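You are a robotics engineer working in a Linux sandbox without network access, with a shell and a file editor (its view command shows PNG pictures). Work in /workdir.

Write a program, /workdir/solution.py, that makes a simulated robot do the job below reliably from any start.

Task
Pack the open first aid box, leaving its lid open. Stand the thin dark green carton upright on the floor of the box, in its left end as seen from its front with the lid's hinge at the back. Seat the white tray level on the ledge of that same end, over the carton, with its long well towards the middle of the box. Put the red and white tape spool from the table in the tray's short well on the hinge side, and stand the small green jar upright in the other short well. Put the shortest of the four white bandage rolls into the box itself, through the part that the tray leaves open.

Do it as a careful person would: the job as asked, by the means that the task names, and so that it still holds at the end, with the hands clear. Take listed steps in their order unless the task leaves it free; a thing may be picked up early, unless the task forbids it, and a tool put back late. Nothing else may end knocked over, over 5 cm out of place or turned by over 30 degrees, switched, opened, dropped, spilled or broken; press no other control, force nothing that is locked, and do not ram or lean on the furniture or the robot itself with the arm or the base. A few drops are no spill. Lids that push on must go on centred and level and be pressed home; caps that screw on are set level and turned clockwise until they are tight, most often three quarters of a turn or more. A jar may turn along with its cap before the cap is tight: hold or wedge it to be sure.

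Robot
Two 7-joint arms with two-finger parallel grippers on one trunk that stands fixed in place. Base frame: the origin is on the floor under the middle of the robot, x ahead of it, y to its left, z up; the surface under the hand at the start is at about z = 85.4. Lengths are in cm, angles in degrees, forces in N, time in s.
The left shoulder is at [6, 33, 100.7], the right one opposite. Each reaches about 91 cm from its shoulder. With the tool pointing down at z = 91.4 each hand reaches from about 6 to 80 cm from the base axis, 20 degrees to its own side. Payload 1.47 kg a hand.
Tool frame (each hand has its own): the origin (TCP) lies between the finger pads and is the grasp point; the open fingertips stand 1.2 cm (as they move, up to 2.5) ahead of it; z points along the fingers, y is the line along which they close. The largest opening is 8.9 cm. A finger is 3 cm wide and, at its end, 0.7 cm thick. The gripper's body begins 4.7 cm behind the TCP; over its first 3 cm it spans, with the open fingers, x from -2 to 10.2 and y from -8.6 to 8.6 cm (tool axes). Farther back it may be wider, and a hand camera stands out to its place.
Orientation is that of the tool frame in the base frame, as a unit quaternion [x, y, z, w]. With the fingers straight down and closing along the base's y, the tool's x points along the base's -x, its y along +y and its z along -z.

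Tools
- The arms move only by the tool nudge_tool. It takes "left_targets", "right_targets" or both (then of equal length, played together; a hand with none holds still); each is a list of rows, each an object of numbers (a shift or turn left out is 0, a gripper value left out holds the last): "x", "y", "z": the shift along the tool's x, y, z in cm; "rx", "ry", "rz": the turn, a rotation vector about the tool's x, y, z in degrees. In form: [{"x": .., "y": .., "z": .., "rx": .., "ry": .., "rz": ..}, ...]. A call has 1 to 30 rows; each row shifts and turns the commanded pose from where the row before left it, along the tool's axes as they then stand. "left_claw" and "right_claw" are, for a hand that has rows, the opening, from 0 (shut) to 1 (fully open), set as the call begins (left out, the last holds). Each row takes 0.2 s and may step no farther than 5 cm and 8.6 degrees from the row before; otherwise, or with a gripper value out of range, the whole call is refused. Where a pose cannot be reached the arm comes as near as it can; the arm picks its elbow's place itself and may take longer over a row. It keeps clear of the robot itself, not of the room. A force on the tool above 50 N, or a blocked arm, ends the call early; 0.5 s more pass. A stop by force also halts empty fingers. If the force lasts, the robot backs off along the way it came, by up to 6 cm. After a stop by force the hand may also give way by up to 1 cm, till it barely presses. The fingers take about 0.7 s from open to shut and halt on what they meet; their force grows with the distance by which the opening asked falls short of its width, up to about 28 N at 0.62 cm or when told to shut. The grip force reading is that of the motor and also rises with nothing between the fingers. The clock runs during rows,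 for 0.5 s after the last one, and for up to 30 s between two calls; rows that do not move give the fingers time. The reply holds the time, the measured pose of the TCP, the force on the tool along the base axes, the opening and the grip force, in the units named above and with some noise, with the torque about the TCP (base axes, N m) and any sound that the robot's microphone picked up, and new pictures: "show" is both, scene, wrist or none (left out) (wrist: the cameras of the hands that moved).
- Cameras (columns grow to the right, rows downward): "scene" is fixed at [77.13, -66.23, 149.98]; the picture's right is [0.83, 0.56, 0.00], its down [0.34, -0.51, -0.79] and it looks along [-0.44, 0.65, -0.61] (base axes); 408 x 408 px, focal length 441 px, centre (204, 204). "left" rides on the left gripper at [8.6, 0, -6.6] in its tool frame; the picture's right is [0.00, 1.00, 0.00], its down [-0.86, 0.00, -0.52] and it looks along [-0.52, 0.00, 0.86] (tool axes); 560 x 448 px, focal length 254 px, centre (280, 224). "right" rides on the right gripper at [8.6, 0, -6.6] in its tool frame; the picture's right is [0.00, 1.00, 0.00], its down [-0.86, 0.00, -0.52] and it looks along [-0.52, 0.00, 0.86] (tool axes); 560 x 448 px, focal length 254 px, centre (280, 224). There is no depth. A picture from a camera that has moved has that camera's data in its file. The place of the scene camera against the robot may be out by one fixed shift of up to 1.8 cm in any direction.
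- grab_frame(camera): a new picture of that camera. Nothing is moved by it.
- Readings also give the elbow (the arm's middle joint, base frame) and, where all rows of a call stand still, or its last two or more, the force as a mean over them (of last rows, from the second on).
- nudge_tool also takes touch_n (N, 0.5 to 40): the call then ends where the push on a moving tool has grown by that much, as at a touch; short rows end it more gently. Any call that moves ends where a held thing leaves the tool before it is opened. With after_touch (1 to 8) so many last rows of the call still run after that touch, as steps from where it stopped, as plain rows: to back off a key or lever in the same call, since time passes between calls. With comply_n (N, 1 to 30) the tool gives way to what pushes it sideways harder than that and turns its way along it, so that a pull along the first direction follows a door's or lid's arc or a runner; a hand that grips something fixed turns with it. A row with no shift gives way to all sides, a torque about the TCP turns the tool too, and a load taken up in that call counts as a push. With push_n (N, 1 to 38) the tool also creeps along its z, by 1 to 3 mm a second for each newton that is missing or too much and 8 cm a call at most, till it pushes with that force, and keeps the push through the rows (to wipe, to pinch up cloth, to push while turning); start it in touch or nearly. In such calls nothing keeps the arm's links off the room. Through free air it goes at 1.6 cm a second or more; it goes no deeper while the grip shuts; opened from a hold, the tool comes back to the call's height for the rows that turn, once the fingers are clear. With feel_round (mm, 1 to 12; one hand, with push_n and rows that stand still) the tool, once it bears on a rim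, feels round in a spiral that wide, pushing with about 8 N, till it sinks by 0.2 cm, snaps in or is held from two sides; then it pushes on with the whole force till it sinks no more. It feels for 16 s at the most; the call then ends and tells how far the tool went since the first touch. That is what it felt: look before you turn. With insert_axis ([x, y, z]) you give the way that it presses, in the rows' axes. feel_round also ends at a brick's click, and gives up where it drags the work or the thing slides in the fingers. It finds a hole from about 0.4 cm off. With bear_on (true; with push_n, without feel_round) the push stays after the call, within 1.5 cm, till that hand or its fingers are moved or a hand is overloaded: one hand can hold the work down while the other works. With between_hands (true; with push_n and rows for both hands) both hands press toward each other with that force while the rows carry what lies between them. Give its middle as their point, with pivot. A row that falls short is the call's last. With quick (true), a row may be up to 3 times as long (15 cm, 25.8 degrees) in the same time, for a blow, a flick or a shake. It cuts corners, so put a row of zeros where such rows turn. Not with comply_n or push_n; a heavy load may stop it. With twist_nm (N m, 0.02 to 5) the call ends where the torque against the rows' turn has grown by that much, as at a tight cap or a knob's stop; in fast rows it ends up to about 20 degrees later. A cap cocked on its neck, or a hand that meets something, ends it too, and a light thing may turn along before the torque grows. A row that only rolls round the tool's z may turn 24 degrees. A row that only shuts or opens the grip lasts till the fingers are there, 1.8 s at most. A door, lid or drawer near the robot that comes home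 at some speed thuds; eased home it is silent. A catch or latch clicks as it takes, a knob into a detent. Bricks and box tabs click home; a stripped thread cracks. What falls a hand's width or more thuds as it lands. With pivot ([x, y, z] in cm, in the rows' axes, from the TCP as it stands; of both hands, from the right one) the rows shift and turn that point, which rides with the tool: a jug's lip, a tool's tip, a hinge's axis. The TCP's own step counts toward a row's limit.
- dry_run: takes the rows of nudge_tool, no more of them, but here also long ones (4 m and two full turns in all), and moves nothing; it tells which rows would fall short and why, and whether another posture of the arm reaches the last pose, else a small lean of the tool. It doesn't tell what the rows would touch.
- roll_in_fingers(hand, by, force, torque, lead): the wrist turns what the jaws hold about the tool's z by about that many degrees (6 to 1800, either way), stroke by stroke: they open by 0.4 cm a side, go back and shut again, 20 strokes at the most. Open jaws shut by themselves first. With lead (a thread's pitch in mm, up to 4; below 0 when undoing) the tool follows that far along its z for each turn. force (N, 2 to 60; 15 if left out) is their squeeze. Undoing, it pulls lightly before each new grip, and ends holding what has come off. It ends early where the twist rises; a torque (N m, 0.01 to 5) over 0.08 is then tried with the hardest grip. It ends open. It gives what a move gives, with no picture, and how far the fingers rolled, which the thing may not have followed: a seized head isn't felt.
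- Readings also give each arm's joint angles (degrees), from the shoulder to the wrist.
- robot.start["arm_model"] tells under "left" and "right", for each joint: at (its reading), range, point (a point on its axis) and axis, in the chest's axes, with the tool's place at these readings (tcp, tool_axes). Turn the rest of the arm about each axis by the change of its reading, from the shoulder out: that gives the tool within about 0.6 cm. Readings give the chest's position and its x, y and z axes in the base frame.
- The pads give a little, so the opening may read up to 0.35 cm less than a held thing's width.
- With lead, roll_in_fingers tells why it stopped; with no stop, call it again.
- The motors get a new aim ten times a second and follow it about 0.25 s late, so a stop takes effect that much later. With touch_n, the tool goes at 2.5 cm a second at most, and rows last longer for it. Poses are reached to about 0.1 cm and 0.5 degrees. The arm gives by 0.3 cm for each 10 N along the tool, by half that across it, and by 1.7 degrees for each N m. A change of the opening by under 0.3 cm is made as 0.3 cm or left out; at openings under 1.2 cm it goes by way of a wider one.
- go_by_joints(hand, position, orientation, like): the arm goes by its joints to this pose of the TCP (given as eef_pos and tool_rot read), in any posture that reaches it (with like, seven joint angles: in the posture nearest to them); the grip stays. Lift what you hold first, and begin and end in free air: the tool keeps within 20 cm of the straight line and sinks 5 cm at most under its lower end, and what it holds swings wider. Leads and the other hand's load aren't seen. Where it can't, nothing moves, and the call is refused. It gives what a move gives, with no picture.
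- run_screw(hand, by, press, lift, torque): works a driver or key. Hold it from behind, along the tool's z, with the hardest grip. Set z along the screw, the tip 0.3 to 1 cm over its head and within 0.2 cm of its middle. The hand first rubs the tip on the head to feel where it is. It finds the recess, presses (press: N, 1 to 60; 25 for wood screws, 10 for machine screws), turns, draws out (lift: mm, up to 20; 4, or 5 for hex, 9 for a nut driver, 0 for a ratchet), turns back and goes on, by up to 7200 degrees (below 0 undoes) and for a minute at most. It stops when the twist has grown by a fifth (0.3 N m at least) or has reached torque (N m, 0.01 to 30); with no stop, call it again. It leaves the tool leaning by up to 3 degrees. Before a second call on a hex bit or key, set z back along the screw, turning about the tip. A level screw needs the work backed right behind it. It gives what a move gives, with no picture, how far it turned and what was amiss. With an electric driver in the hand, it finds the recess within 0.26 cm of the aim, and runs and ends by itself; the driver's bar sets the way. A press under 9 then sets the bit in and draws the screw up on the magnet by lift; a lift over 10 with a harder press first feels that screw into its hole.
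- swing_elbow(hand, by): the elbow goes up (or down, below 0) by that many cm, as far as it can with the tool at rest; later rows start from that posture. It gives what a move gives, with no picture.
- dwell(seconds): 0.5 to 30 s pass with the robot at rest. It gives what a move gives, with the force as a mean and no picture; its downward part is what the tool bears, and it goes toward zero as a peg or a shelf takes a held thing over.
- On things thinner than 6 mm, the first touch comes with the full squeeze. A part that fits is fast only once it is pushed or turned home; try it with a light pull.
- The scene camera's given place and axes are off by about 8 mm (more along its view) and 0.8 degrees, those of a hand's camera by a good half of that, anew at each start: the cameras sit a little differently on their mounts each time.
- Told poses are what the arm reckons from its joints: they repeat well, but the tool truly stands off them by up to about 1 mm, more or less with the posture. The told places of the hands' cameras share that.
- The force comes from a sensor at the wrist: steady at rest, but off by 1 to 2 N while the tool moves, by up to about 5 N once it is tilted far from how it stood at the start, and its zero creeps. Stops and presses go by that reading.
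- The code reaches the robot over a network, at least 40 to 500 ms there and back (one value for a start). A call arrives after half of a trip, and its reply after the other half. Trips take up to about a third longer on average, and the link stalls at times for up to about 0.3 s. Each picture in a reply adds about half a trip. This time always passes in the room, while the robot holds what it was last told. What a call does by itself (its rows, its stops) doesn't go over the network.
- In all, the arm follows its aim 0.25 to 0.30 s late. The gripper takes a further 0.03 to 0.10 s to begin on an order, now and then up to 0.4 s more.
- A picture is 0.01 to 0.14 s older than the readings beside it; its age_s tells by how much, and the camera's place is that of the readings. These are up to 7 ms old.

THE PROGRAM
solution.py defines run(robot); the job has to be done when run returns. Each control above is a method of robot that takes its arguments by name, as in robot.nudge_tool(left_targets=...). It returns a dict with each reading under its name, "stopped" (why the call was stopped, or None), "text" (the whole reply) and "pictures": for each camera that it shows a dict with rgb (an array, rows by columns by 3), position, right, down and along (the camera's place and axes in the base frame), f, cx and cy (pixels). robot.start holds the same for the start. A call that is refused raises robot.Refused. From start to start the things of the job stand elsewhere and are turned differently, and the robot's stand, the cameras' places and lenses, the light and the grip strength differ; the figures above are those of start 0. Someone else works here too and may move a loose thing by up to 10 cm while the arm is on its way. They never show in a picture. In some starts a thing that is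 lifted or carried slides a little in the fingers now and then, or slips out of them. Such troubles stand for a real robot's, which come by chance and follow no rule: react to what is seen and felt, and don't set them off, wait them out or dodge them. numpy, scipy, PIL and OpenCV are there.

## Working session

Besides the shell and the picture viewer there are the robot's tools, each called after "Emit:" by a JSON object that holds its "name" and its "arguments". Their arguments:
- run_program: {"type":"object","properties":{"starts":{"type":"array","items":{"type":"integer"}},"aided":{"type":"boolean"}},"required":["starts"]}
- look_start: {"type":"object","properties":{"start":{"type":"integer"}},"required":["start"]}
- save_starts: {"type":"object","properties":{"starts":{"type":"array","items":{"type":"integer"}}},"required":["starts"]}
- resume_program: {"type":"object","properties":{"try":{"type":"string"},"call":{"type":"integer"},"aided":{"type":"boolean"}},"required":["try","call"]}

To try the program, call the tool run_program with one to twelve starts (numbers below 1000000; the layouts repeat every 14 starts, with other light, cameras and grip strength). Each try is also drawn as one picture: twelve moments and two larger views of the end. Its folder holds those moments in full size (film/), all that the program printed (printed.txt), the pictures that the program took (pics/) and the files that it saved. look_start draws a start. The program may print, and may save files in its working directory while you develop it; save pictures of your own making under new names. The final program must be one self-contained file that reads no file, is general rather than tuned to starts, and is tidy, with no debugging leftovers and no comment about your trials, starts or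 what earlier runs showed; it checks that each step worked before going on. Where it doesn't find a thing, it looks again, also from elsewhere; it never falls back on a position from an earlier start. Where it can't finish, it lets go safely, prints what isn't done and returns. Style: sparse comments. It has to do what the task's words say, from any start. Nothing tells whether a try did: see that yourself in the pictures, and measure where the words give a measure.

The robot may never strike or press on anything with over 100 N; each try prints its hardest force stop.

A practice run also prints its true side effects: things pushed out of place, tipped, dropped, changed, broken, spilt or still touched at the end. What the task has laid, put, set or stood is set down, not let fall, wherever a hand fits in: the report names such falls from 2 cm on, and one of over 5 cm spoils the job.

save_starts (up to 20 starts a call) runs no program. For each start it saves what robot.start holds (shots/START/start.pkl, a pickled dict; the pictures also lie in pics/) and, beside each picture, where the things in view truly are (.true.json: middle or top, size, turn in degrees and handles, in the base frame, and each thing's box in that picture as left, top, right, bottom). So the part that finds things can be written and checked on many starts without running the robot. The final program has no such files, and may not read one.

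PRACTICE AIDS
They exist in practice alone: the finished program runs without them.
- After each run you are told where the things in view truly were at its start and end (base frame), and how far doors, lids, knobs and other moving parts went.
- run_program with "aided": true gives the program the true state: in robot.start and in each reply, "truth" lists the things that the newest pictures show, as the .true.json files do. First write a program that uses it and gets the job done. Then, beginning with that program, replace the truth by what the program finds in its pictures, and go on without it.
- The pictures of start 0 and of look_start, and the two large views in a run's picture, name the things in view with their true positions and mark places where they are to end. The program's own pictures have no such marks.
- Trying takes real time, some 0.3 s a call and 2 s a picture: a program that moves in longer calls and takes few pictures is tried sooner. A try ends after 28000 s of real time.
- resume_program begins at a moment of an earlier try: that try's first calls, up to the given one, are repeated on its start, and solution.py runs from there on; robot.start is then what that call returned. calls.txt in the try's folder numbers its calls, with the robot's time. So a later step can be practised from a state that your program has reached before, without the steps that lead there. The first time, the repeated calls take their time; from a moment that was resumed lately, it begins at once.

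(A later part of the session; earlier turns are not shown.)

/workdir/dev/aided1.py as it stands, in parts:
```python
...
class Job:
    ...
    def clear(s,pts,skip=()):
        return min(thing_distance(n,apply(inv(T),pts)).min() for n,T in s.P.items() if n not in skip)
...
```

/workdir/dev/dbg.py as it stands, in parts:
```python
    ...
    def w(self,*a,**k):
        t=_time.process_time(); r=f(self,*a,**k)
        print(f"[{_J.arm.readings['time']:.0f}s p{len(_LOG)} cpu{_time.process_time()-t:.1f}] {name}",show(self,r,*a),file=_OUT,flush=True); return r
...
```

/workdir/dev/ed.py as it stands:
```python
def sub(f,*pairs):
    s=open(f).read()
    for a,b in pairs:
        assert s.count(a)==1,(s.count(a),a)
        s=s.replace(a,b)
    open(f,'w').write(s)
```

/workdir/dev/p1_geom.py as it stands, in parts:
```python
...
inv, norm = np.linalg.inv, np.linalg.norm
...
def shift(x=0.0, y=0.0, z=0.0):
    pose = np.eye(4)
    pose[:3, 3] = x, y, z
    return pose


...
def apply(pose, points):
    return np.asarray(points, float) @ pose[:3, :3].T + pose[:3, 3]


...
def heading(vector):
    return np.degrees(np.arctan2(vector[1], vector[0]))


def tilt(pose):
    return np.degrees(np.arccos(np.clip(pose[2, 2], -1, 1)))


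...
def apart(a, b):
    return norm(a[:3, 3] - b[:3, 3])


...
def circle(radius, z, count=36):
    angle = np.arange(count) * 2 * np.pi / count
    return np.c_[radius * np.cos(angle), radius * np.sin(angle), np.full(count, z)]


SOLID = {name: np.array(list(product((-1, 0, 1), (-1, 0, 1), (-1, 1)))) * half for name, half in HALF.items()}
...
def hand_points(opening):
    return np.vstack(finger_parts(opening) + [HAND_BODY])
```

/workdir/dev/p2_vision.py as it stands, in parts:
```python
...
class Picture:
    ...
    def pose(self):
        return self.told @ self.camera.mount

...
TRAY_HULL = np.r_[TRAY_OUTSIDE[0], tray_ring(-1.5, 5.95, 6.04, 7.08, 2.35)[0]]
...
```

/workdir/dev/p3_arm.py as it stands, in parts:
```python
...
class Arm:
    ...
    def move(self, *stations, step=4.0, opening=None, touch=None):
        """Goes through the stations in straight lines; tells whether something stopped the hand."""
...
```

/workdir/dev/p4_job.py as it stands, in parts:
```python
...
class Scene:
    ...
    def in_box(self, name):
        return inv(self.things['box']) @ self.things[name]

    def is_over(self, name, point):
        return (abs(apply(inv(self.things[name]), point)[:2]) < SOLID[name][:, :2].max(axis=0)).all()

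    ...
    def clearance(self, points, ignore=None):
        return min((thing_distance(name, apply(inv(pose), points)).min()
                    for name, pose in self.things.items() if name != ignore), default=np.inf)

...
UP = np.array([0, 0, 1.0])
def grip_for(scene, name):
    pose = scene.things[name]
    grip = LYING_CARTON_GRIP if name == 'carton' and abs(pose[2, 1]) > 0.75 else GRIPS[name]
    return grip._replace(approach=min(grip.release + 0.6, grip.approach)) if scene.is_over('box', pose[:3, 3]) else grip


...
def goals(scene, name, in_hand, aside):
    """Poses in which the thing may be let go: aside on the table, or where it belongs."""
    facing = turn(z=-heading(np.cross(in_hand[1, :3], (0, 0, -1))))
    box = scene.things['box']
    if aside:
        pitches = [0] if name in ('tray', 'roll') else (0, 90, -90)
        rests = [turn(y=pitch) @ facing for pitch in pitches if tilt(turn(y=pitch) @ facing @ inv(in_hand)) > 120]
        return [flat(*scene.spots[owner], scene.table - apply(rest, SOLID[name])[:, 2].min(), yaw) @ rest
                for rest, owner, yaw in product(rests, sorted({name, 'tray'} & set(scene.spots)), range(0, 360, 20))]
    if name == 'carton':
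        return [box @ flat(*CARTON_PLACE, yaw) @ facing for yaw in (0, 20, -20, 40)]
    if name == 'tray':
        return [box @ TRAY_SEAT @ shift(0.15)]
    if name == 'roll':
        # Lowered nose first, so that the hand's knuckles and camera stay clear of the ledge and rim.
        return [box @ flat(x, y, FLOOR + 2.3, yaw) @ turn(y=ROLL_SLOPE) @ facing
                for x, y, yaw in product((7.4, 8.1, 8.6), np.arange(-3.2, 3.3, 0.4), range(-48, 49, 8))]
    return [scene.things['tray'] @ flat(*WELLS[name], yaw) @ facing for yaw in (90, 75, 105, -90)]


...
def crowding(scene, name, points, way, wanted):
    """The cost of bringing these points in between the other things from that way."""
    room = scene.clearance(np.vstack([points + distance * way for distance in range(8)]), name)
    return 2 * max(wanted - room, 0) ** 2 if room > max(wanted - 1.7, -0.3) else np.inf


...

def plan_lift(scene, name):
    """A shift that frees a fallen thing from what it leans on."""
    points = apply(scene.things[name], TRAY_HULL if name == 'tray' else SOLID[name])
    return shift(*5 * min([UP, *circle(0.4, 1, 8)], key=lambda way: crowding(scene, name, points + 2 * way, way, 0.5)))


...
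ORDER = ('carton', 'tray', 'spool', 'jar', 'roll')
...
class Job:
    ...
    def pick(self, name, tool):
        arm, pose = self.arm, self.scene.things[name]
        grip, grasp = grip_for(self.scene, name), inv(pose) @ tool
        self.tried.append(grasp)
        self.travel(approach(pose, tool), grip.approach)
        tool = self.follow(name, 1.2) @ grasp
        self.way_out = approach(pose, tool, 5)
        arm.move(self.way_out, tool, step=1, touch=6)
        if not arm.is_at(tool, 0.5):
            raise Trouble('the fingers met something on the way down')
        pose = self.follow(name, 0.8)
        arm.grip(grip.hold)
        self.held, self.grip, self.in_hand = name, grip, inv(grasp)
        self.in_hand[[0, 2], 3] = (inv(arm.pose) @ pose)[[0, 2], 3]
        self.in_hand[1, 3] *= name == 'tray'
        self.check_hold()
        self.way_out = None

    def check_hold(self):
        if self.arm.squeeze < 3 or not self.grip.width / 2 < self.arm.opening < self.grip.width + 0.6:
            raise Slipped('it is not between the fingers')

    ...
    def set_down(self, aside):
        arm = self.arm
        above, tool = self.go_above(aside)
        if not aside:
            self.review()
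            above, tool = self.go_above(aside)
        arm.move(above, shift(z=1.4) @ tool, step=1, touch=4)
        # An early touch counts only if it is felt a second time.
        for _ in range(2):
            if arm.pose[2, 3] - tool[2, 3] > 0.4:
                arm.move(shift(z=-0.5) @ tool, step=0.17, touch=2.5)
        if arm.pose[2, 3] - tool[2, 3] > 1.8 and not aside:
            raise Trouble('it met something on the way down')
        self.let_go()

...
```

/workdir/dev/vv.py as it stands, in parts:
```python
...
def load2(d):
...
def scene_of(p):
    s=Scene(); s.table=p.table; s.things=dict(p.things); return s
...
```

View /workdir/runs/018_start62/film.png

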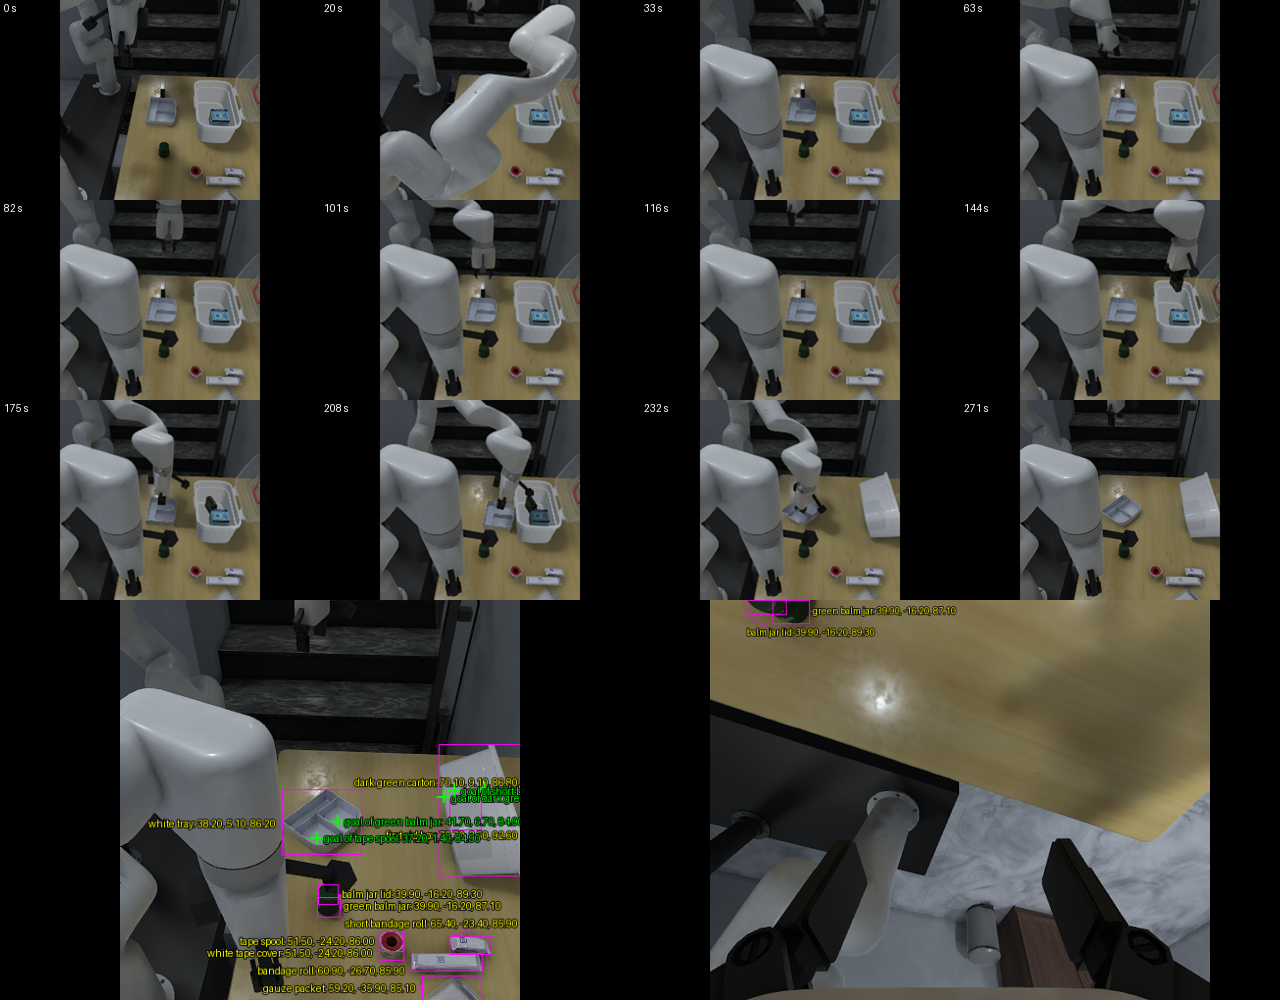

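```bash
cd /workdir; cat dev/dbg.py; cat runs/018_start62/dbg.txt | cut -c1-220 | tail -40; ls runs/018_start62/film
```

```text
import pickle, time as _time, traceback
_LOG=[]
_pic=Arm.picture
def _picture(self):
    r=self.robot.grab_frame(camera=self.name)
    p=Picture(r['pictures'][self.name], self.camera, self.pose, self.opening)
    fn=[f.name for f in traceback.extract_stack()[:-1] if f.name[0] not in '_<' and f.name!='w'][-2:]
    _LOG.append(dict(tag=' '.join(fn),hand=self.name,shot=r['pictures'][self.name],tool=self.pose,opening=self.opening,mount=self.camera.mount.copy(),gain=self.camera.gain,things={k:v.copy() for k,v in _J.scene.things.items()},table=_J.scene.table,truth=r.get('truth'),time=r.get('time')))
    return p
Arm.picture=_picture
def _f(T): return f'{np.round(T[:3,3],2).tolist()} yaw {heading(T[:3,0]):.1f} tilt {tilt(T):.1f}'
def _wrap(cls,name,show):
    f=getattr(cls,name)
    def w(self,*a,**k):
        t=_time.process_time(); r=f(self,*a,**k)
        print(f"[{_J.arm.readings['time']:.0f}s p{len(_LOG)} cpu{_time.process_time()-t:.1f}] {name}",show(self,r,*a),file=_OUT,flush=True); return r
    setattr(cls,name,w)
_wrap(Scene,'sight',lambda s,r,n,p:(n,len(p),r and _f(s.things[n])))
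_wrap(Job,'study_box',lambda s,r:(s.arm.name,len(r),_f(s.scene.things['box'])))
_wrap(Job,'survey',lambda s,r:list(s.scene.things))
_wrap(Job,'follow',lambda s,r,n,w:(n,_f(r)))
_wrap(Job,'pick',lambda s,r,n,t:(n,s.arm.name,_f(t),s.arm.opening,s.arm.squeeze))
_wrap(Job,'review',lambda s,r:(_f(s.scene.things['box']),np.round(s.in_hand[:3,3],2).tolist()))
_wrap(Job,'go_above',lambda s,r,aside:(aside,_f(r[1])))
_lg=Job.let_go
def _let(self):
    print('   let go',self.held,_f(self.arm.pose),file=_OUT,flush=True); _lg(self)
Job.let_go=_let
_nu=Arm.nudge
def _nudge(self,rows,opening=None,**o):
    f0=self.readings[self.name+'_ft_force']
    try: return _nu(self,rows,opening,**o)
    finally:
        if self.readings['stopped']: print('   STOP',self.readings['stopped'][:40],_J.held,_f(self.pose),f0,self.readings[self.name+'_ft_force'],self.readings[self.name+'_torque'],file=_OUT,flush=True)
Arm.nudge=_nudge
def run(robot):
    global _J,_OUT
    _OUT=open('dbg.txt','w'); _J=Job(robot)
    try:
        if '_prelude' in globals(): _prelude(_J)
        _J.run()
    finally: pickle.dump(_LOG,open('log2.pkl','wb')); print('time',_J.arm.readings['time'])
_tb=top_by_print
def top_by_print(pictures,name,pose):
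    r=_tb(pictures,name,pose); print(f'   print p{len(_LOG)}',name,len(pictures),_f(r),file=_OUT,flush=True); return r
[20s p4 cpu1.0] study_box ('right', 4, '[59.94, 1.77, 84.7] yaw -90.1 tilt 0.0')
[43s p8 cpu1.0] study_box ('left', 4, '[59.94, 1.78, 84.62] yaw -90.0 tilt 0.0')
[43s p8 cpu9.0] survey ['box', 'carton', 'tray', 'spool', 'jar', 'roll', 'blue carton']
[65s p10 cpu0.5] sight ('carton', 2, '[37.74, 18.4, 87.7] yaw 90.9 tilt 0.0')
[69s p11 cpu0.0] follow ('carton', '[37.71, 18.4, 87.7] yaw 91.1 tilt 0.0')
[74s p12 cpu0.0] follow ('carton', '[37.74, 18.44, 87.7] yaw 91.1 tilt 0.0')
[76s p12 cpu0.1] pick ('carton', 'left', '[37.74, 18.4, 90.51] yaw -89.1 tilt 180.0', 2.15, 18.6)
   STOP stopped in row 10 (left hand): the held  carton [40.14, 17.22, 106.1] yaw -91.3 tilt 179.5 [-0.3, -0.3, 0.2] [-0.6, 0.0, 0.6] [-0.01, -0.09, 0.0]
   let go carton [40.14, 17.22, 106.1] yaw -91.3 tilt 179.5
[97s p16 cpu0.3] sight ('carton', 2, '[37.87, 18.3, 87.7] yaw 91.0 tilt 0.0')
[101s p17 cpu0.0] follow ('carton', '[37.87, 18.31, 87.7] yaw 91.1 tilt 0.0')
[105s p18 cpu0.0] follow ('carton', '[37.84, 18.35, 87.7] yaw 91.0 tilt 0.0')
[108s p18 cpu0.1] pick ('carton', 'left', '[37.87, 18.3, 90.51] yaw -89.0 tilt 180.0', 2.15, 18.5)
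   STOP stopped in row 7 (left hand): the held t carton [37.84, 18.41, 103.23] yaw -89.4 tilt 179.8 [-0.5, 0.1, 0.3] [-0.5, -0.2, -0.1] [0.04, -0.07, 0.0]
   let go carton [37.84, 18.41, 103.23] yaw -89.4 tilt 179.8
[129s p22 cpu0.4] sight ('carton', 2, '[37.92, 18.35, 87.7] yaw 90.4 tilt 0.0')
[133s p23 cpu0.0] follow ('carton', '[37.91, 18.38, 87.7] yaw 90.8 tilt 0.0')
[137s p24 cpu0.0] follow ('carton', '[37.89, 18.39, 87.7] yaw 90.6 tilt 0.0')
[139s p24 cpu0.1] pick ('carton', 'left', '[37.92, 18.35, 90.51] yaw -89.6 tilt 180.0', 2.15, 18.9)
[144s p24 cpu0.1] go_above (False, '[59.93, 8.12, 90.9] yaw -70.0 tilt 180.0')
[144s p25 cpu0.0] review ('[59.94, 1.77, 84.62] yaw -90.0 tilt 0.0', [0.04, 0.0, 2.9])
[144s p25 cpu0.0] go_above (False, '[59.93, 8.1, 90.9] yaw -70.0 tilt 180.0')
   STOP stopped in row 11 (left hand): the force carton [59.9, 8.05, 90.87] yaw -70.0 tilt 179.8 [-0.6, -0.5, -0.2] [0.0, -0.3, 0.5] [0.04, -0.06, 0.0]
   let go carton [59.9, 8.05, 90.87] yaw -70.0 tilt 179.8
[163s p27 cpu1.3] sight ('carton', 2, '[59.94, 7.98, 88.0] yaw 109.8 tilt 0.0')
[170s p29 cpu0.7] sight ('tray', 2, '[38.16, 4.93, 86.19] yaw 177.0 tilt 0.0')
[175s p30 cpu0.0] follow ('tray', '[38.16, 4.95, 86.19] yaw 176.9 tilt 0.0')
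[179s p31 cpu0.0] follow ('tray', '[38.21, 4.96, 86.19] yaw 177.0 tilt 0.0')
[181s p31 cpu0.1] pick ('tray', 'left', '[38.16, 4.93, 87.76] yaw -3.0 tilt 180.0', 0.3, 24.9)
   STOP stopped in row 16 (left hand): the held  tray [50.38, 6.55, 103.15] yaw 50.6 tilt 179.9 [-0.3, -0.5, 0.1] [0.2, -0.7, 0.3] [0.1, 0.02, 0.0]
   let go tray [50.38, 6.55, 103.15] yaw 50.6 tilt 179.9
[205s p35 cpu0.6] sight ('tray', 2, '[45.91, 2.73, 86.19] yaw 173.6 tilt 0.0')
[208s p36 cpu0.0] follow ('tray', '[45.81, 2.75, 86.19] yaw 173.5 tilt 0.0')
[212s p37 cpu0.0] follow ('tray', '[45.85, 2.74, 86.19] yaw 173.2 tilt 0.0')
[215s p37 cpu0.1] pick ('tray', 'left', '[46.33, 2.68, 87.99] yaw -6.4 tilt 170.0', 0.3, 24.9)
[220s p37 cpu0.1] go_above (False, '[60.0, 8.26, 97.26] yaw 90.0 tilt 170.0')
[227s p38 cpu0.1] go_above (True, '[38.4, 4.76, 88.48] yaw -39.6 tilt 169.6')
   STOP stopped in row 9 (left hand): the force  tray [38.44, 4.77, 88.93] yaw -39.6 tilt 169.6 [0.3, -0.4, 0.2] [0.1, 0.0, 1.2] [0.04, 0.12, -0.04]
   STOP stopped in row 3 (left hand): the force  tray [38.42, 4.77, 88.91] yaw -39.6 tilt 169.4 [0.1, 0.0, 1.2] [-0.2, -0.2, 1.1] [0.0, 0.1, -0.01]
   let go tray [38.42, 4.77, 88.91] yaw -39.6 tilt 169.4
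00_0s.png
01_20s.png
02_33s.png
03_63s.png
04_82s.png
05_101s.png
06_116s.png
07_144s.png
08_175s.png
09_208s.png
10_232s.png
11_271s.png
```

```bash
cd /workdir/dev; cat vv.py m2.py t28.py ed.py b.sh; python3 m2.py 018_start62 34,35,36,37 2 1 2>&1 | tail -3
```

```text
import os; os.environ['OMP_NUM_THREADS']='1'
from common import *
import time,sys
for f_ in('p1_geom','p2_vision','p3_arm','p4_job'): exec(compile(open(f'/workdir/dev/{f_}.py').read(),f'/workdir/dev/{f_}.py','exec'))
np.set_printoptions(precision=2,suppress=True,linewidth=220); cv2.setNumThreads(1)
NAMES={'dark green carton':'carton','white tray':'tray','tape spool':'spool','green balm jar':'jar','short bandage roll':'roll','light blue carton':'blue carton'}
def poses(r):
    P={}
    for t in r['truth']:
        if t['name']=='first aid box': P['box']=flat(*t['centre'][:2],t['foot_top_z'][0],t['yaw'])@shift(y=-.3)
        n=NAMES.get(t['name'])
        if n=='roll':
            c=np.array(t['corners'])[:,:2]; d=np.linalg.svd(c-c.mean(0))[2][0]; P[n]=flat(*t['centre'],heading(d))
        elif n: P[n]=flat(*t['centre'],t['yaw']+90*(n=='carton'))@shift(z=.2*(n=='jar'))
    return P
RUNS=sorted(glob.glob('/workdir/runs/00[89]_*'))
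def loadrun(d,cal=True):
    L=pickle.load(open(d+'/log.pkl','rb')); C={'left':Camera(),'right':Camera()}; out=[]; P=poses(L[0][1])
    for t,r in L[1:]:
        (h,s),=r['pictures'].items()
        T=shift(*r[h+'_eef_pos']); T[:3,:3]=Rotation.from_quat(r[h+'_tool_rot']).as_matrix()
        p=Picture(s,C[h],T,r[h+'_gripper_width']); p.tag=t; p.hand=h; P={**P,**poses(r)}; p.P=P; p.seen=poses(r); out.append(p)
        if C[h].gain is None: C[h].gain=wood_gain(p.raw)
    if cal and os.path.exists(d+'/cal.pkl'):
        m,B=pickle.load(open(d+'/cal.pkl','rb'))
        for h in C: C[h].mount=m[h]
        for p in out: p.B=B; p.mask_hand()
    return out,C
def err(T,G):
    D=inv(G)@T; return np.r_[D[:3,3],rotvec(D)]
def draw(p,things,k=1,crop=None):
    im=np.clip(p.raw*p.camera.gain*200,0,255).astype('u1'); im[p.free==0]=im[p.free==0]//2+np.array([40,0,40],'u1')
    im=cv2.resize(im,None,fx=k,fy=k,interpolation=cv2.INTER_CUBIC)
    for n,T in things:
        if T is None: continue
        for (pts,_),_,_ in edges_of(n,(inv(T)@p.pose)[:3,3]):
            for u in (p.project(apply(T,pts))+.5)*k: cv2.circle(im,tuple(np.clip(u,-9,9999).astype(int)),0 if k<2 else 1,(255,0,255),-1)
    if crop:
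        c=(p.project(crop[0][:3,3])+.5)*k; im=cv2.getRectSubPix(im,(crop[1],crop[1]),tuple(map(float,c.round()+.5)))
    return im
def load2(d):
    if not os.path.isdir(d): d=sorted(glob.glob(f'/workdir/runs/{d}'))[-1]
    out=[]; P={}
    for e in pickle.load(open(d+'/log2.pkl','rb')):
        c=Camera(); c.mount=e['mount']; p=Picture(e['shot'],c,e['tool'],e['opening']); c.gain=wood_gain(p.raw) if e['gain'] is None else e['gain']
        p.tag,p.hand,p.things,p.table,p.time=e['tag'],e['hand'],e['things'],e['table'],e['time']
        if e['truth']: P={**P,**poses(e)}
        p.P=P; p.truth=e['truth']; out.append(p)
    return out
def scene_of(p):
    s=Scene(); s.table=p.table; s.things=dict(p.things); return s
def true_tray(ps):
    for p in ps:
        t={t['name']:t for t in p.truth or []}
        if all(k in t for k in('white tray',"tray's back well","tray's front well")):
            c=np.array(t['white tray']['centre']); W=np.array([t[k].get('centre',t[k].get('top')) for k in("tray's back well","tray's front well")])-c
            T=shift(*c); T[:3,:3]=Rotation.align_vectors(W,[(-1.6,3.5,-1.27),(-1.6,-3.5,-1.27)])[0].as_matrix(); return T
def after_drop(d,name):
    import re
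    L=open(d+'/dbg.txt').read().split('let go '+name)[1]; k=int(re.search(r'p(\d+) \S+ sight',L)[1]); return k-2
from vv import *
ps=load2(sys.argv[1]); ks=eval('np.r_['+sys.argv[2]+']')
mont([lab(draw(ps[k],ps[k].things.items() if len(sys.argv)<6 else []),f'{k} {ps[k].tag}') for k in ks],int(sys.argv[3]) if len(sys.argv)>3 else 2,'v/a.png',float(sys.argv[4]) if len(sys.argv)>4 else 1)
from vv import *
R=np.random.default_rng(0)
blue=shift(2.3,2.3,3.6)
def room(C,side,p):
    dyaw,lean,roll,along,aside,extra=p
    w=(6.55,6.16)[side%2]; op=min(w+extra+abs(aside)*2+3*sine(dyaw),8.9)
    T=C@turn(z=90*side)@shift(along,aside)@turn(z=dyaw)@turn(x=180+roll)@turn(y=lean)@shift(z=-fingertip(w))
    T=shift(z=.5-apply(T,finger_parts(w)[:2])[...,2].min())@T
    grip=2.46-apply(T,finger_parts(w)[:2])[...,2].min(1).max()
    P=apply(T,hand_points(op)); best=-9
    for way in (UP,-T[:3,2],unit(UP-T[:3,2])):
        Q=np.vstack([P+d*way for d in range(0,10)])
        best=max(best,min(box_distance(Q).min(),thing_distance('blue carton',apply(inv(blue),Q)).min()))
    return min(best,grip-.7)
lo=np.array([-15,-40,-14,-2.2,-.6,.6]); hi=np.array([15,40,14,2.2,.6,.7])
n=0
while n<16:
    C=flat(R.uniform(-8.5,-4),R.uniform(-3.2,3.2),1.38,R.uniform(-45,45)); S=apply(C@turn(x=90),SOLID['carton'])
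    if box_distance(S).min()<0 or beyond_ledge(S).max()>0 or thing_distance('blue carton',apply(inv(blue),S)).min()<0: continue
    n+=1; res=[]
    for side in range(4):
        X=[R.uniform(lo,hi) for _ in range(25)]; x=max(X,key=lambda p:room(C,side,p)); r=room(C,side,x)
        for s in np.geomspace(.3,.03,110):
            y=np.clip(x+s*(hi-lo)*R.normal(size=6),lo,hi); q=room(C,side,y)
            if q>r: x,r=y,q
        res.append((r,side,x))
    r,side,x=max(res,key=lambda a:a[0]); print(C[:2,3],round(heading(C[:3,0])),'room %.2f'%r,side,x,flush=True)
def sub(f,*pairs):
    s=open(f).read()
    for a,b in pairs:
        assert s.count(a)==1,(s.count(a),a)
        s=s.replace(a,b)
    open(f,'w').write(s)
cd /workdir/dev; cat p1_geom.py p2_vision.py p3_arm.py p4_job.py "$@" > ../solution.py; python -m pyflakes ../solution.py 2>/dev/null; python -c "import sys; sys.path.insert(0,'/workdir'); import solution"
```

View /workdir/dev/v/a.png

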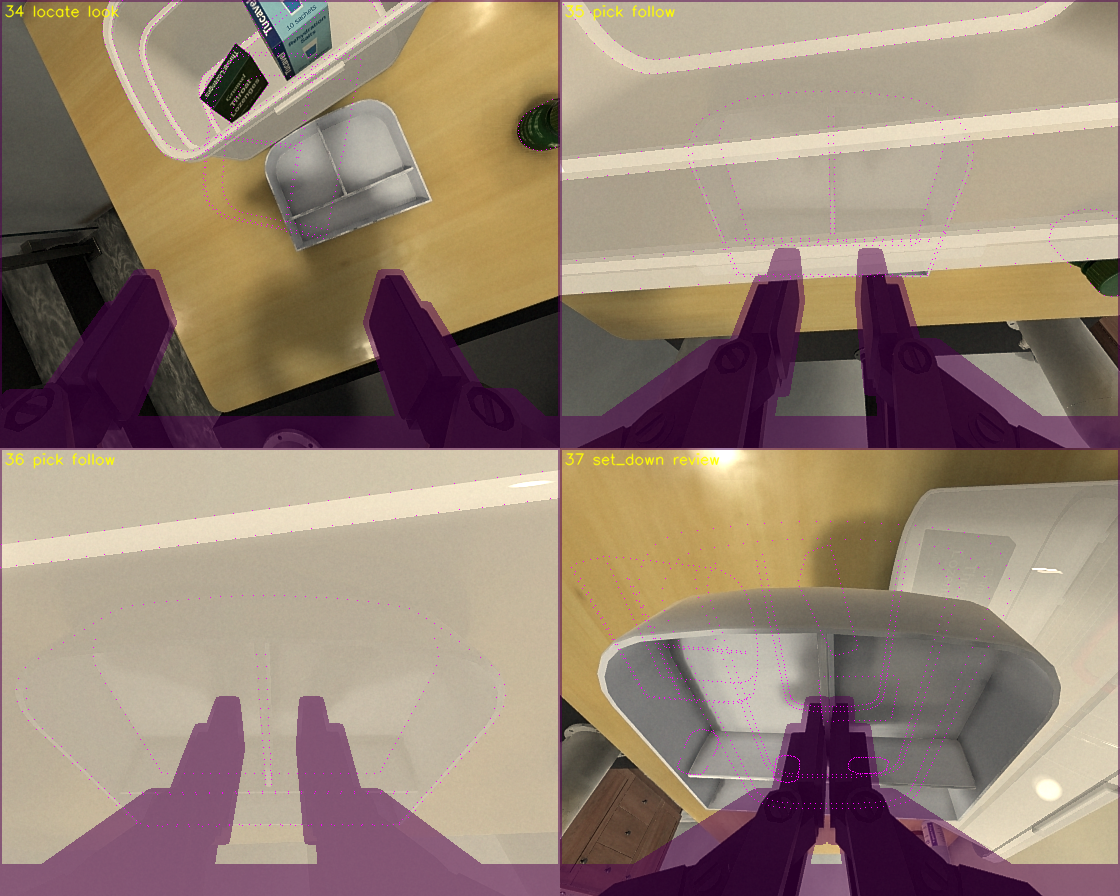

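```bash
cd /workdir/dev; cat > t30.py <<'E'
from vv import *
ps=load2('018_start62'); p=ps[36]; s=scene_of(p)
P=apply(s.things['tray'],TRAY_HULL)
print([round(s.clearance(P+h*UP,'tray'),2) for h in range(0,15)])
E
python3 t30.py; grep -n "" ../runs/018_start62/calls.txt | sed -n '85,112p' | cut -c1-150
```

```text
[np.float64(0.35), np.float64(0.35), np.float64(0.35), np.float64(0.35), np.float64(0.35), np.float64(0.35), np.float64(-0.14), np.float64(-0.44), np.float64(-0.44), np.float64(-0.44), np.float64(-0.19), np.float64(-0.19), np.float64(-0.19), np.float64(0.47), np.float64(1.47)]
85:85 179.3 s grab_frame
86:86 181.3 s nudge_tool
87:87 185.2 s nudge_tool
88:88 186.8 s nudge_tool
89:89 188.4 s nudge_tool
90:90 192.4 s nudge_tool
91:91 194.0 s go_by_joints
92:92 197.4 s nudge_tool
93:93 197.7 s grab_frame
94:94 199.6 s nudge_tool
95:95 199.9 s grab_frame
96:96 202.2 s nudge_tool
97:97 202.4 s grab_frame
98:98 204.6 s nudge_tool
99:99 204.8 s grab_frame
100:100 208.2 s nudge_tool
101:101 208.5 s grab_frame
102:102 212.4 s nudge_tool
103:103 212.7 s grab_frame
104:104 214.6 s nudge_tool
105:105 220.3 s nudge_tool
106:106 220.5 s grab_frame
107:107 227.2 s nudge_tool
108:108 229.9 s nudge_tool
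109:109 232.4 s nudge_tool
110:110 233.8 s nudge_tool
111:111 235.4 s nudge_tool
112:112 237.2 s nudge_tool
```

```bash
cd /workdir/dev; mkdir -p old18; cp p?_*.py old18/; cat > e1.py <<'E'
from ed import sub
sub('p4_job.py',
('''def plan_lift(scene, name):
    """A shift that frees a fallen thing from what it leans on."""
    points = apply(scene.things[name], TRAY_HULL if name == 'tray' else SOLID[name])
    return shift(*5 * min([UP, *circle(0.4, 1, 8)], key=lambda way: crowding(scene, name, points + 2 * way, way, 0.5)))
''','''def plan_lift(scene, name, hand):
    """A shift that frees the thing from what it leans on or lies under, so that it can go straight up."""
    points = np.vstack([hand, apply(scene.things[name], TRAY_HULL if name == 'tray' else SOLID[name])])

    def merit(way):
        stops = np.r_[np.linspace(0.4 * way, way, 4), np.linspace(way, way + 12 * UP, 13)]
        return min(scene.clearance(np.vstack([points + stop for stop in stops]), name), 1) - 0.1 * norm(way[:2])
    return max([4 * UP, *circle(1.5, 4, 8), *circle(3, 4, 8)], key=merit)
'''),
('''        self.check_hold()
        self.way_out = None
''','''        self.check_hold()
        self.way_out = None
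        way = plan_lift(self.scene, name, apply(arm.pose, hand_points(arm.opening)))
        if way[:2].any() or self.scene.is_over('box', pose[:3, 3]):
            arm.move(shift(*way) @ arm.pose, step=0.8)
'''),
('''                if aside:
                    self.arm.move(plan_lift(scene, name) @ self.arm.pose, step=0.8)
                else:
                    self.tried.clear()
''','''                if not aside:
                    self.tried.clear()
'''))
E
python3 e1.py; cat > t30.py <<'E'
from vv import *
import glob
for d in sorted(glob.glob('/workdir/runs/01[4-8]_*')):
    if not os.path.exists(d+'/log2.pkl'): continue
    ps=load2(d); out=[]
    for a,p in zip(ps,ps[1:]):
        if p.tag=='pick follow' and a.tag=='pick follow':
            s=scene_of(p); n=min(ORDER,key=lambda n:apart(s.things[n],p.tool) if n in s.things else 99)
            t=time.time(); w=plan_lift(s,n,apply(p.tool,hand_points(grip_for(s,n).width))); t=time.time()-t
            if w[:2].any() or tilt(s.things[n])>5 and n=='tray': out.append((n,round(tilt(s.things[n])),w,round(t,2)))
    if out: print(d[-11:],out)
E
python3 t30.py
```

```text
014_start45 [('spool', 90, array([ 1.06, -1.06,  4.  ]), 0.05)]
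014_start48 [('carton', 0, array([2.12, 2.12, 4.  ]), 0.04)]
014_start52 [('jar', 50, array([-2.12,  2.12,  4.  ]), 0.05)]
016_start53 [('carton', 41, array([-2.12,  2.12,  4.  ]), 0.05), ('carton', 39, array([0. , 1.5, 4. ]), 0.05), ('carton', 36, array([-1.06,  1.06,  4.  ]), 0.05), ('tray', 0, array([-0., -3.,  4.]), 0.04)]
018_start62 [('tray', 0, array([-1.5,  0. ,  4. ]), 0.04)]
018_start68 [('tray', 0, array([-1.5,  0. ,  4. ]), 0.04)]
```

```bash
cd /workdir/dev; cut -c1-170 ../runs/018_start70/dbg.txt | tail -14; cat ../runs/018_start70/printed.txt; grep -n -B8 -A6 "STOP.*None" ../runs/018_start68/dbg.txt | cut -c1-190;  cat ../runs/018_start68/printed.txt
```

```text
[152s p26 cpu0.7] sight ('carton', 2, '[55.61, 0.6, 86.77] yaw -87.2 tilt 90.0')
   print p30 carton 2 [55.6, 0.61, 86.77] yaw -87.3 tilt 90.0
[169s p30 cpu1.1] sight ('carton', 2, '[55.6, 0.61, 86.77] yaw -87.3 tilt 90.0')
[188s p34 cpu1.5] sight ('carton', 2, False)
   print p36 carton 4 [55.58, 0.59, 86.77] yaw -87.2 tilt 90.0
[195s p36 cpu1.5] sight ('carton', 4, '[55.58, 0.59, 86.77] yaw -87.2 tilt 90.0')
[214s p40 cpu0.9] sight ('carton', 2, False)
   print p42 carton 4 [55.65, 0.59, 86.77] yaw -87.3 tilt 90.0
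[220s p42 cpu1.5] sight ('carton', 4, '[55.65, 0.59, 86.77] yaw -87.3 tilt 90.0')
   print p46 carton 2 [55.63, 0.6, 86.77] yaw -87.3 tilt 90.0
[238s p46 cpu1.2] sight ('carton', 2, '[55.63, 0.6, 86.77] yaw -87.3 tilt 90.0')
[257s p50 cpu1.5] sight ('carton', 2, False)
   print p52 carton 4 [55.59, 0.62, 86.77] yaw -87.3 tilt 90.0
[265s p52 cpu1.5] sight ('carton', 4, '[55.59, 0.62, 86.77] yaw -87.3 tilt 90.0')
carton: it slipped out of the fingers
carton: the hand cannot get at it
carton: the hand cannot get at it
carton: the hand cannot get at it
carton: the hand cannot get at it
carton: the hand cannot get at it
carton: the hand cannot get at it
carton: the hand cannot get at it
Stopped: the carton could not be packed
Not packed: carton, tray, spool, jar, roll
time 271.3
8-[76s p12 cpu0.1] go_above (False, '[63.63, 0.2, 91.72] yaw -55.7 tilt 170.0')
9-[76s p13 cpu0.0] review ('[63.24, -6.37, 85.31] yaw -95.6 tilt 0.0', [-0.17, -0.0, 3.05])
10-[76s p13 cpu0.0] go_above (False, '[63.65, 0.21, 91.72] yaw -55.6 tilt 170.0')
11-   STOP stopped in row 11 (left hand): the force carton [63.7, 0.14, 91.71] yaw -55.6 tilt 169.9 [-0.2, -0.1, -0.5] [-0.4, -0.2, 0.2] [0.02, 0.0, 0.02]
12-   let go carton [63.7, 0.14, 91.71] yaw -55.6 tilt 169.9
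13-[93s p15 cpu1.2] sight ('carton', 2, '[63.98, -0.15, 88.69] yaw 124.4 tilt 0.0')
14-[99s p17 cpu0.7] sight ('tray', 2, '[40.14, -8.95, 86.88] yaw -171.3 tilt 0.0')
15-[104s p18 cpu0.0] follow ('tray', '[40.18, -8.98, 86.88] yaw -171.2 tilt 0.0')
16:   STOP stopped in row 7 (left hand): the force  None [41.06, -8.88, 91.07] yaw -171.3 tilt 159.9 [-0.5, 0.0, -0.1] [-0.5, 0.0, 0.8] [-0.01, -0.09, 0.0]
17-[134s p22 cpu0.6] sight ('tray', 2, '[47.75, -10.77, 86.88] yaw -169.2 tilt 0.0')
18-[139s p23 cpu0.0] follow ('tray', '[47.75, -10.74, 86.88] yaw -169.2 tilt 0.0')
19-[143s p24 cpu0.0] follow ('tray', '[47.74, -10.73, 86.88] yaw -169.3 tilt 0.0')
20-[144s p24 cpu0.1] pick ('tray', 'right', '[46.93, -10.93, 88.82] yaw 10.8 tilt 160.0', 0.28, 24.5)
21-[149s p24 cpu0.1] go_above (False, '[63.75, -1.1, 98.03] yaw 84.3 tilt 160.0')
22-[149s p25 cpu0.1] review ('[63.23, -6.35, 85.31] yaw -95.5 tilt 0.0', [0.09, -0.01, 2.08])
tray: the fingers met something on the way down
The box is packed.
time 295.5
```

```bash
cd /workdir/dev; cat > t31.py <<'E'
from vv import *
for r,k in (('018_start70',30),('014_start48',-1)):
    ps=load2(r); s=scene_of(ps[k]); print(r,s.things['box'][:3,3],heading(s.things['box'][:3,0])); print(s.in_box('carton')); print(s.in_box('blue carton')[:3,3],heading(s.in_box('blue carton')[:3,0]))
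import glob
for d in sorted(glob.glob('/workdir/runs/018_*')):
    s=scene_of(load2(d)[9]); b=s.in_box('blue carton'); print(b[:3,3],round(heading(b[:3,0])),s.things['box'][:2,3],round(heading(s.things['box'][:3,0])),end=' | ')
E
python3 t31.py; python3 m2.py 018_start70 24,25,32,33 2 1
```

```text
018_start70 [58.04 -4.36 85.39] -92.37723751344552
[[ 1.    0.    0.09 -4.86]
 [ 0.09 -0.   -1.   -2.64]
 [-0.    1.   -0.    1.38]
 [ 0.    0.    0.    1.  ]]
[2.21 2.49 3.6 ] -179.42527329178492
014_start48 [59.91  1.73 84.4 ] -90.3254518597993
[[-1.   -0.    0.02 -3.93]
 [ 0.02 -0.    1.    2.85]
 [ 0.    1.    0.    1.38]
 [ 0.    0.    0.    1.  ]]
[2.49 2.47 3.6 ] 177.51995256404183
[2.22 2.34 3.6 ] -179 [54.85  6.44] -83 | [2.22 2.34 3.6 ] -179 [62.1  -4.85] -93 | [2.21 2.36 3.6 ] -179 [59.94  1.78] -90 | [2.25 2.41 3.6 ] -178 [55.46 -4.77] -96 | Traceback (most recent call last):
  File "/workdir/dev/t31.py", line 6, in <module>
    s=scene_of(load2(d)[9]); b=s.in_box('blue carton'); print(b[:3,3],round(heading(b[:3,0])),s.things['box'][:2,3],round(heading(s.things['box'][:3,0])),end=' | ')
                               ~~~~~~~~^^^^^^^^^^^^^^^
  File "/workdir/dev/p4_job.py", line 15, in in_box
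    return inv(self.things['box']) @ self.things[name]
                                     ~~~~~~~~~~~^^^^^^
KeyError: 'blue carton'
```

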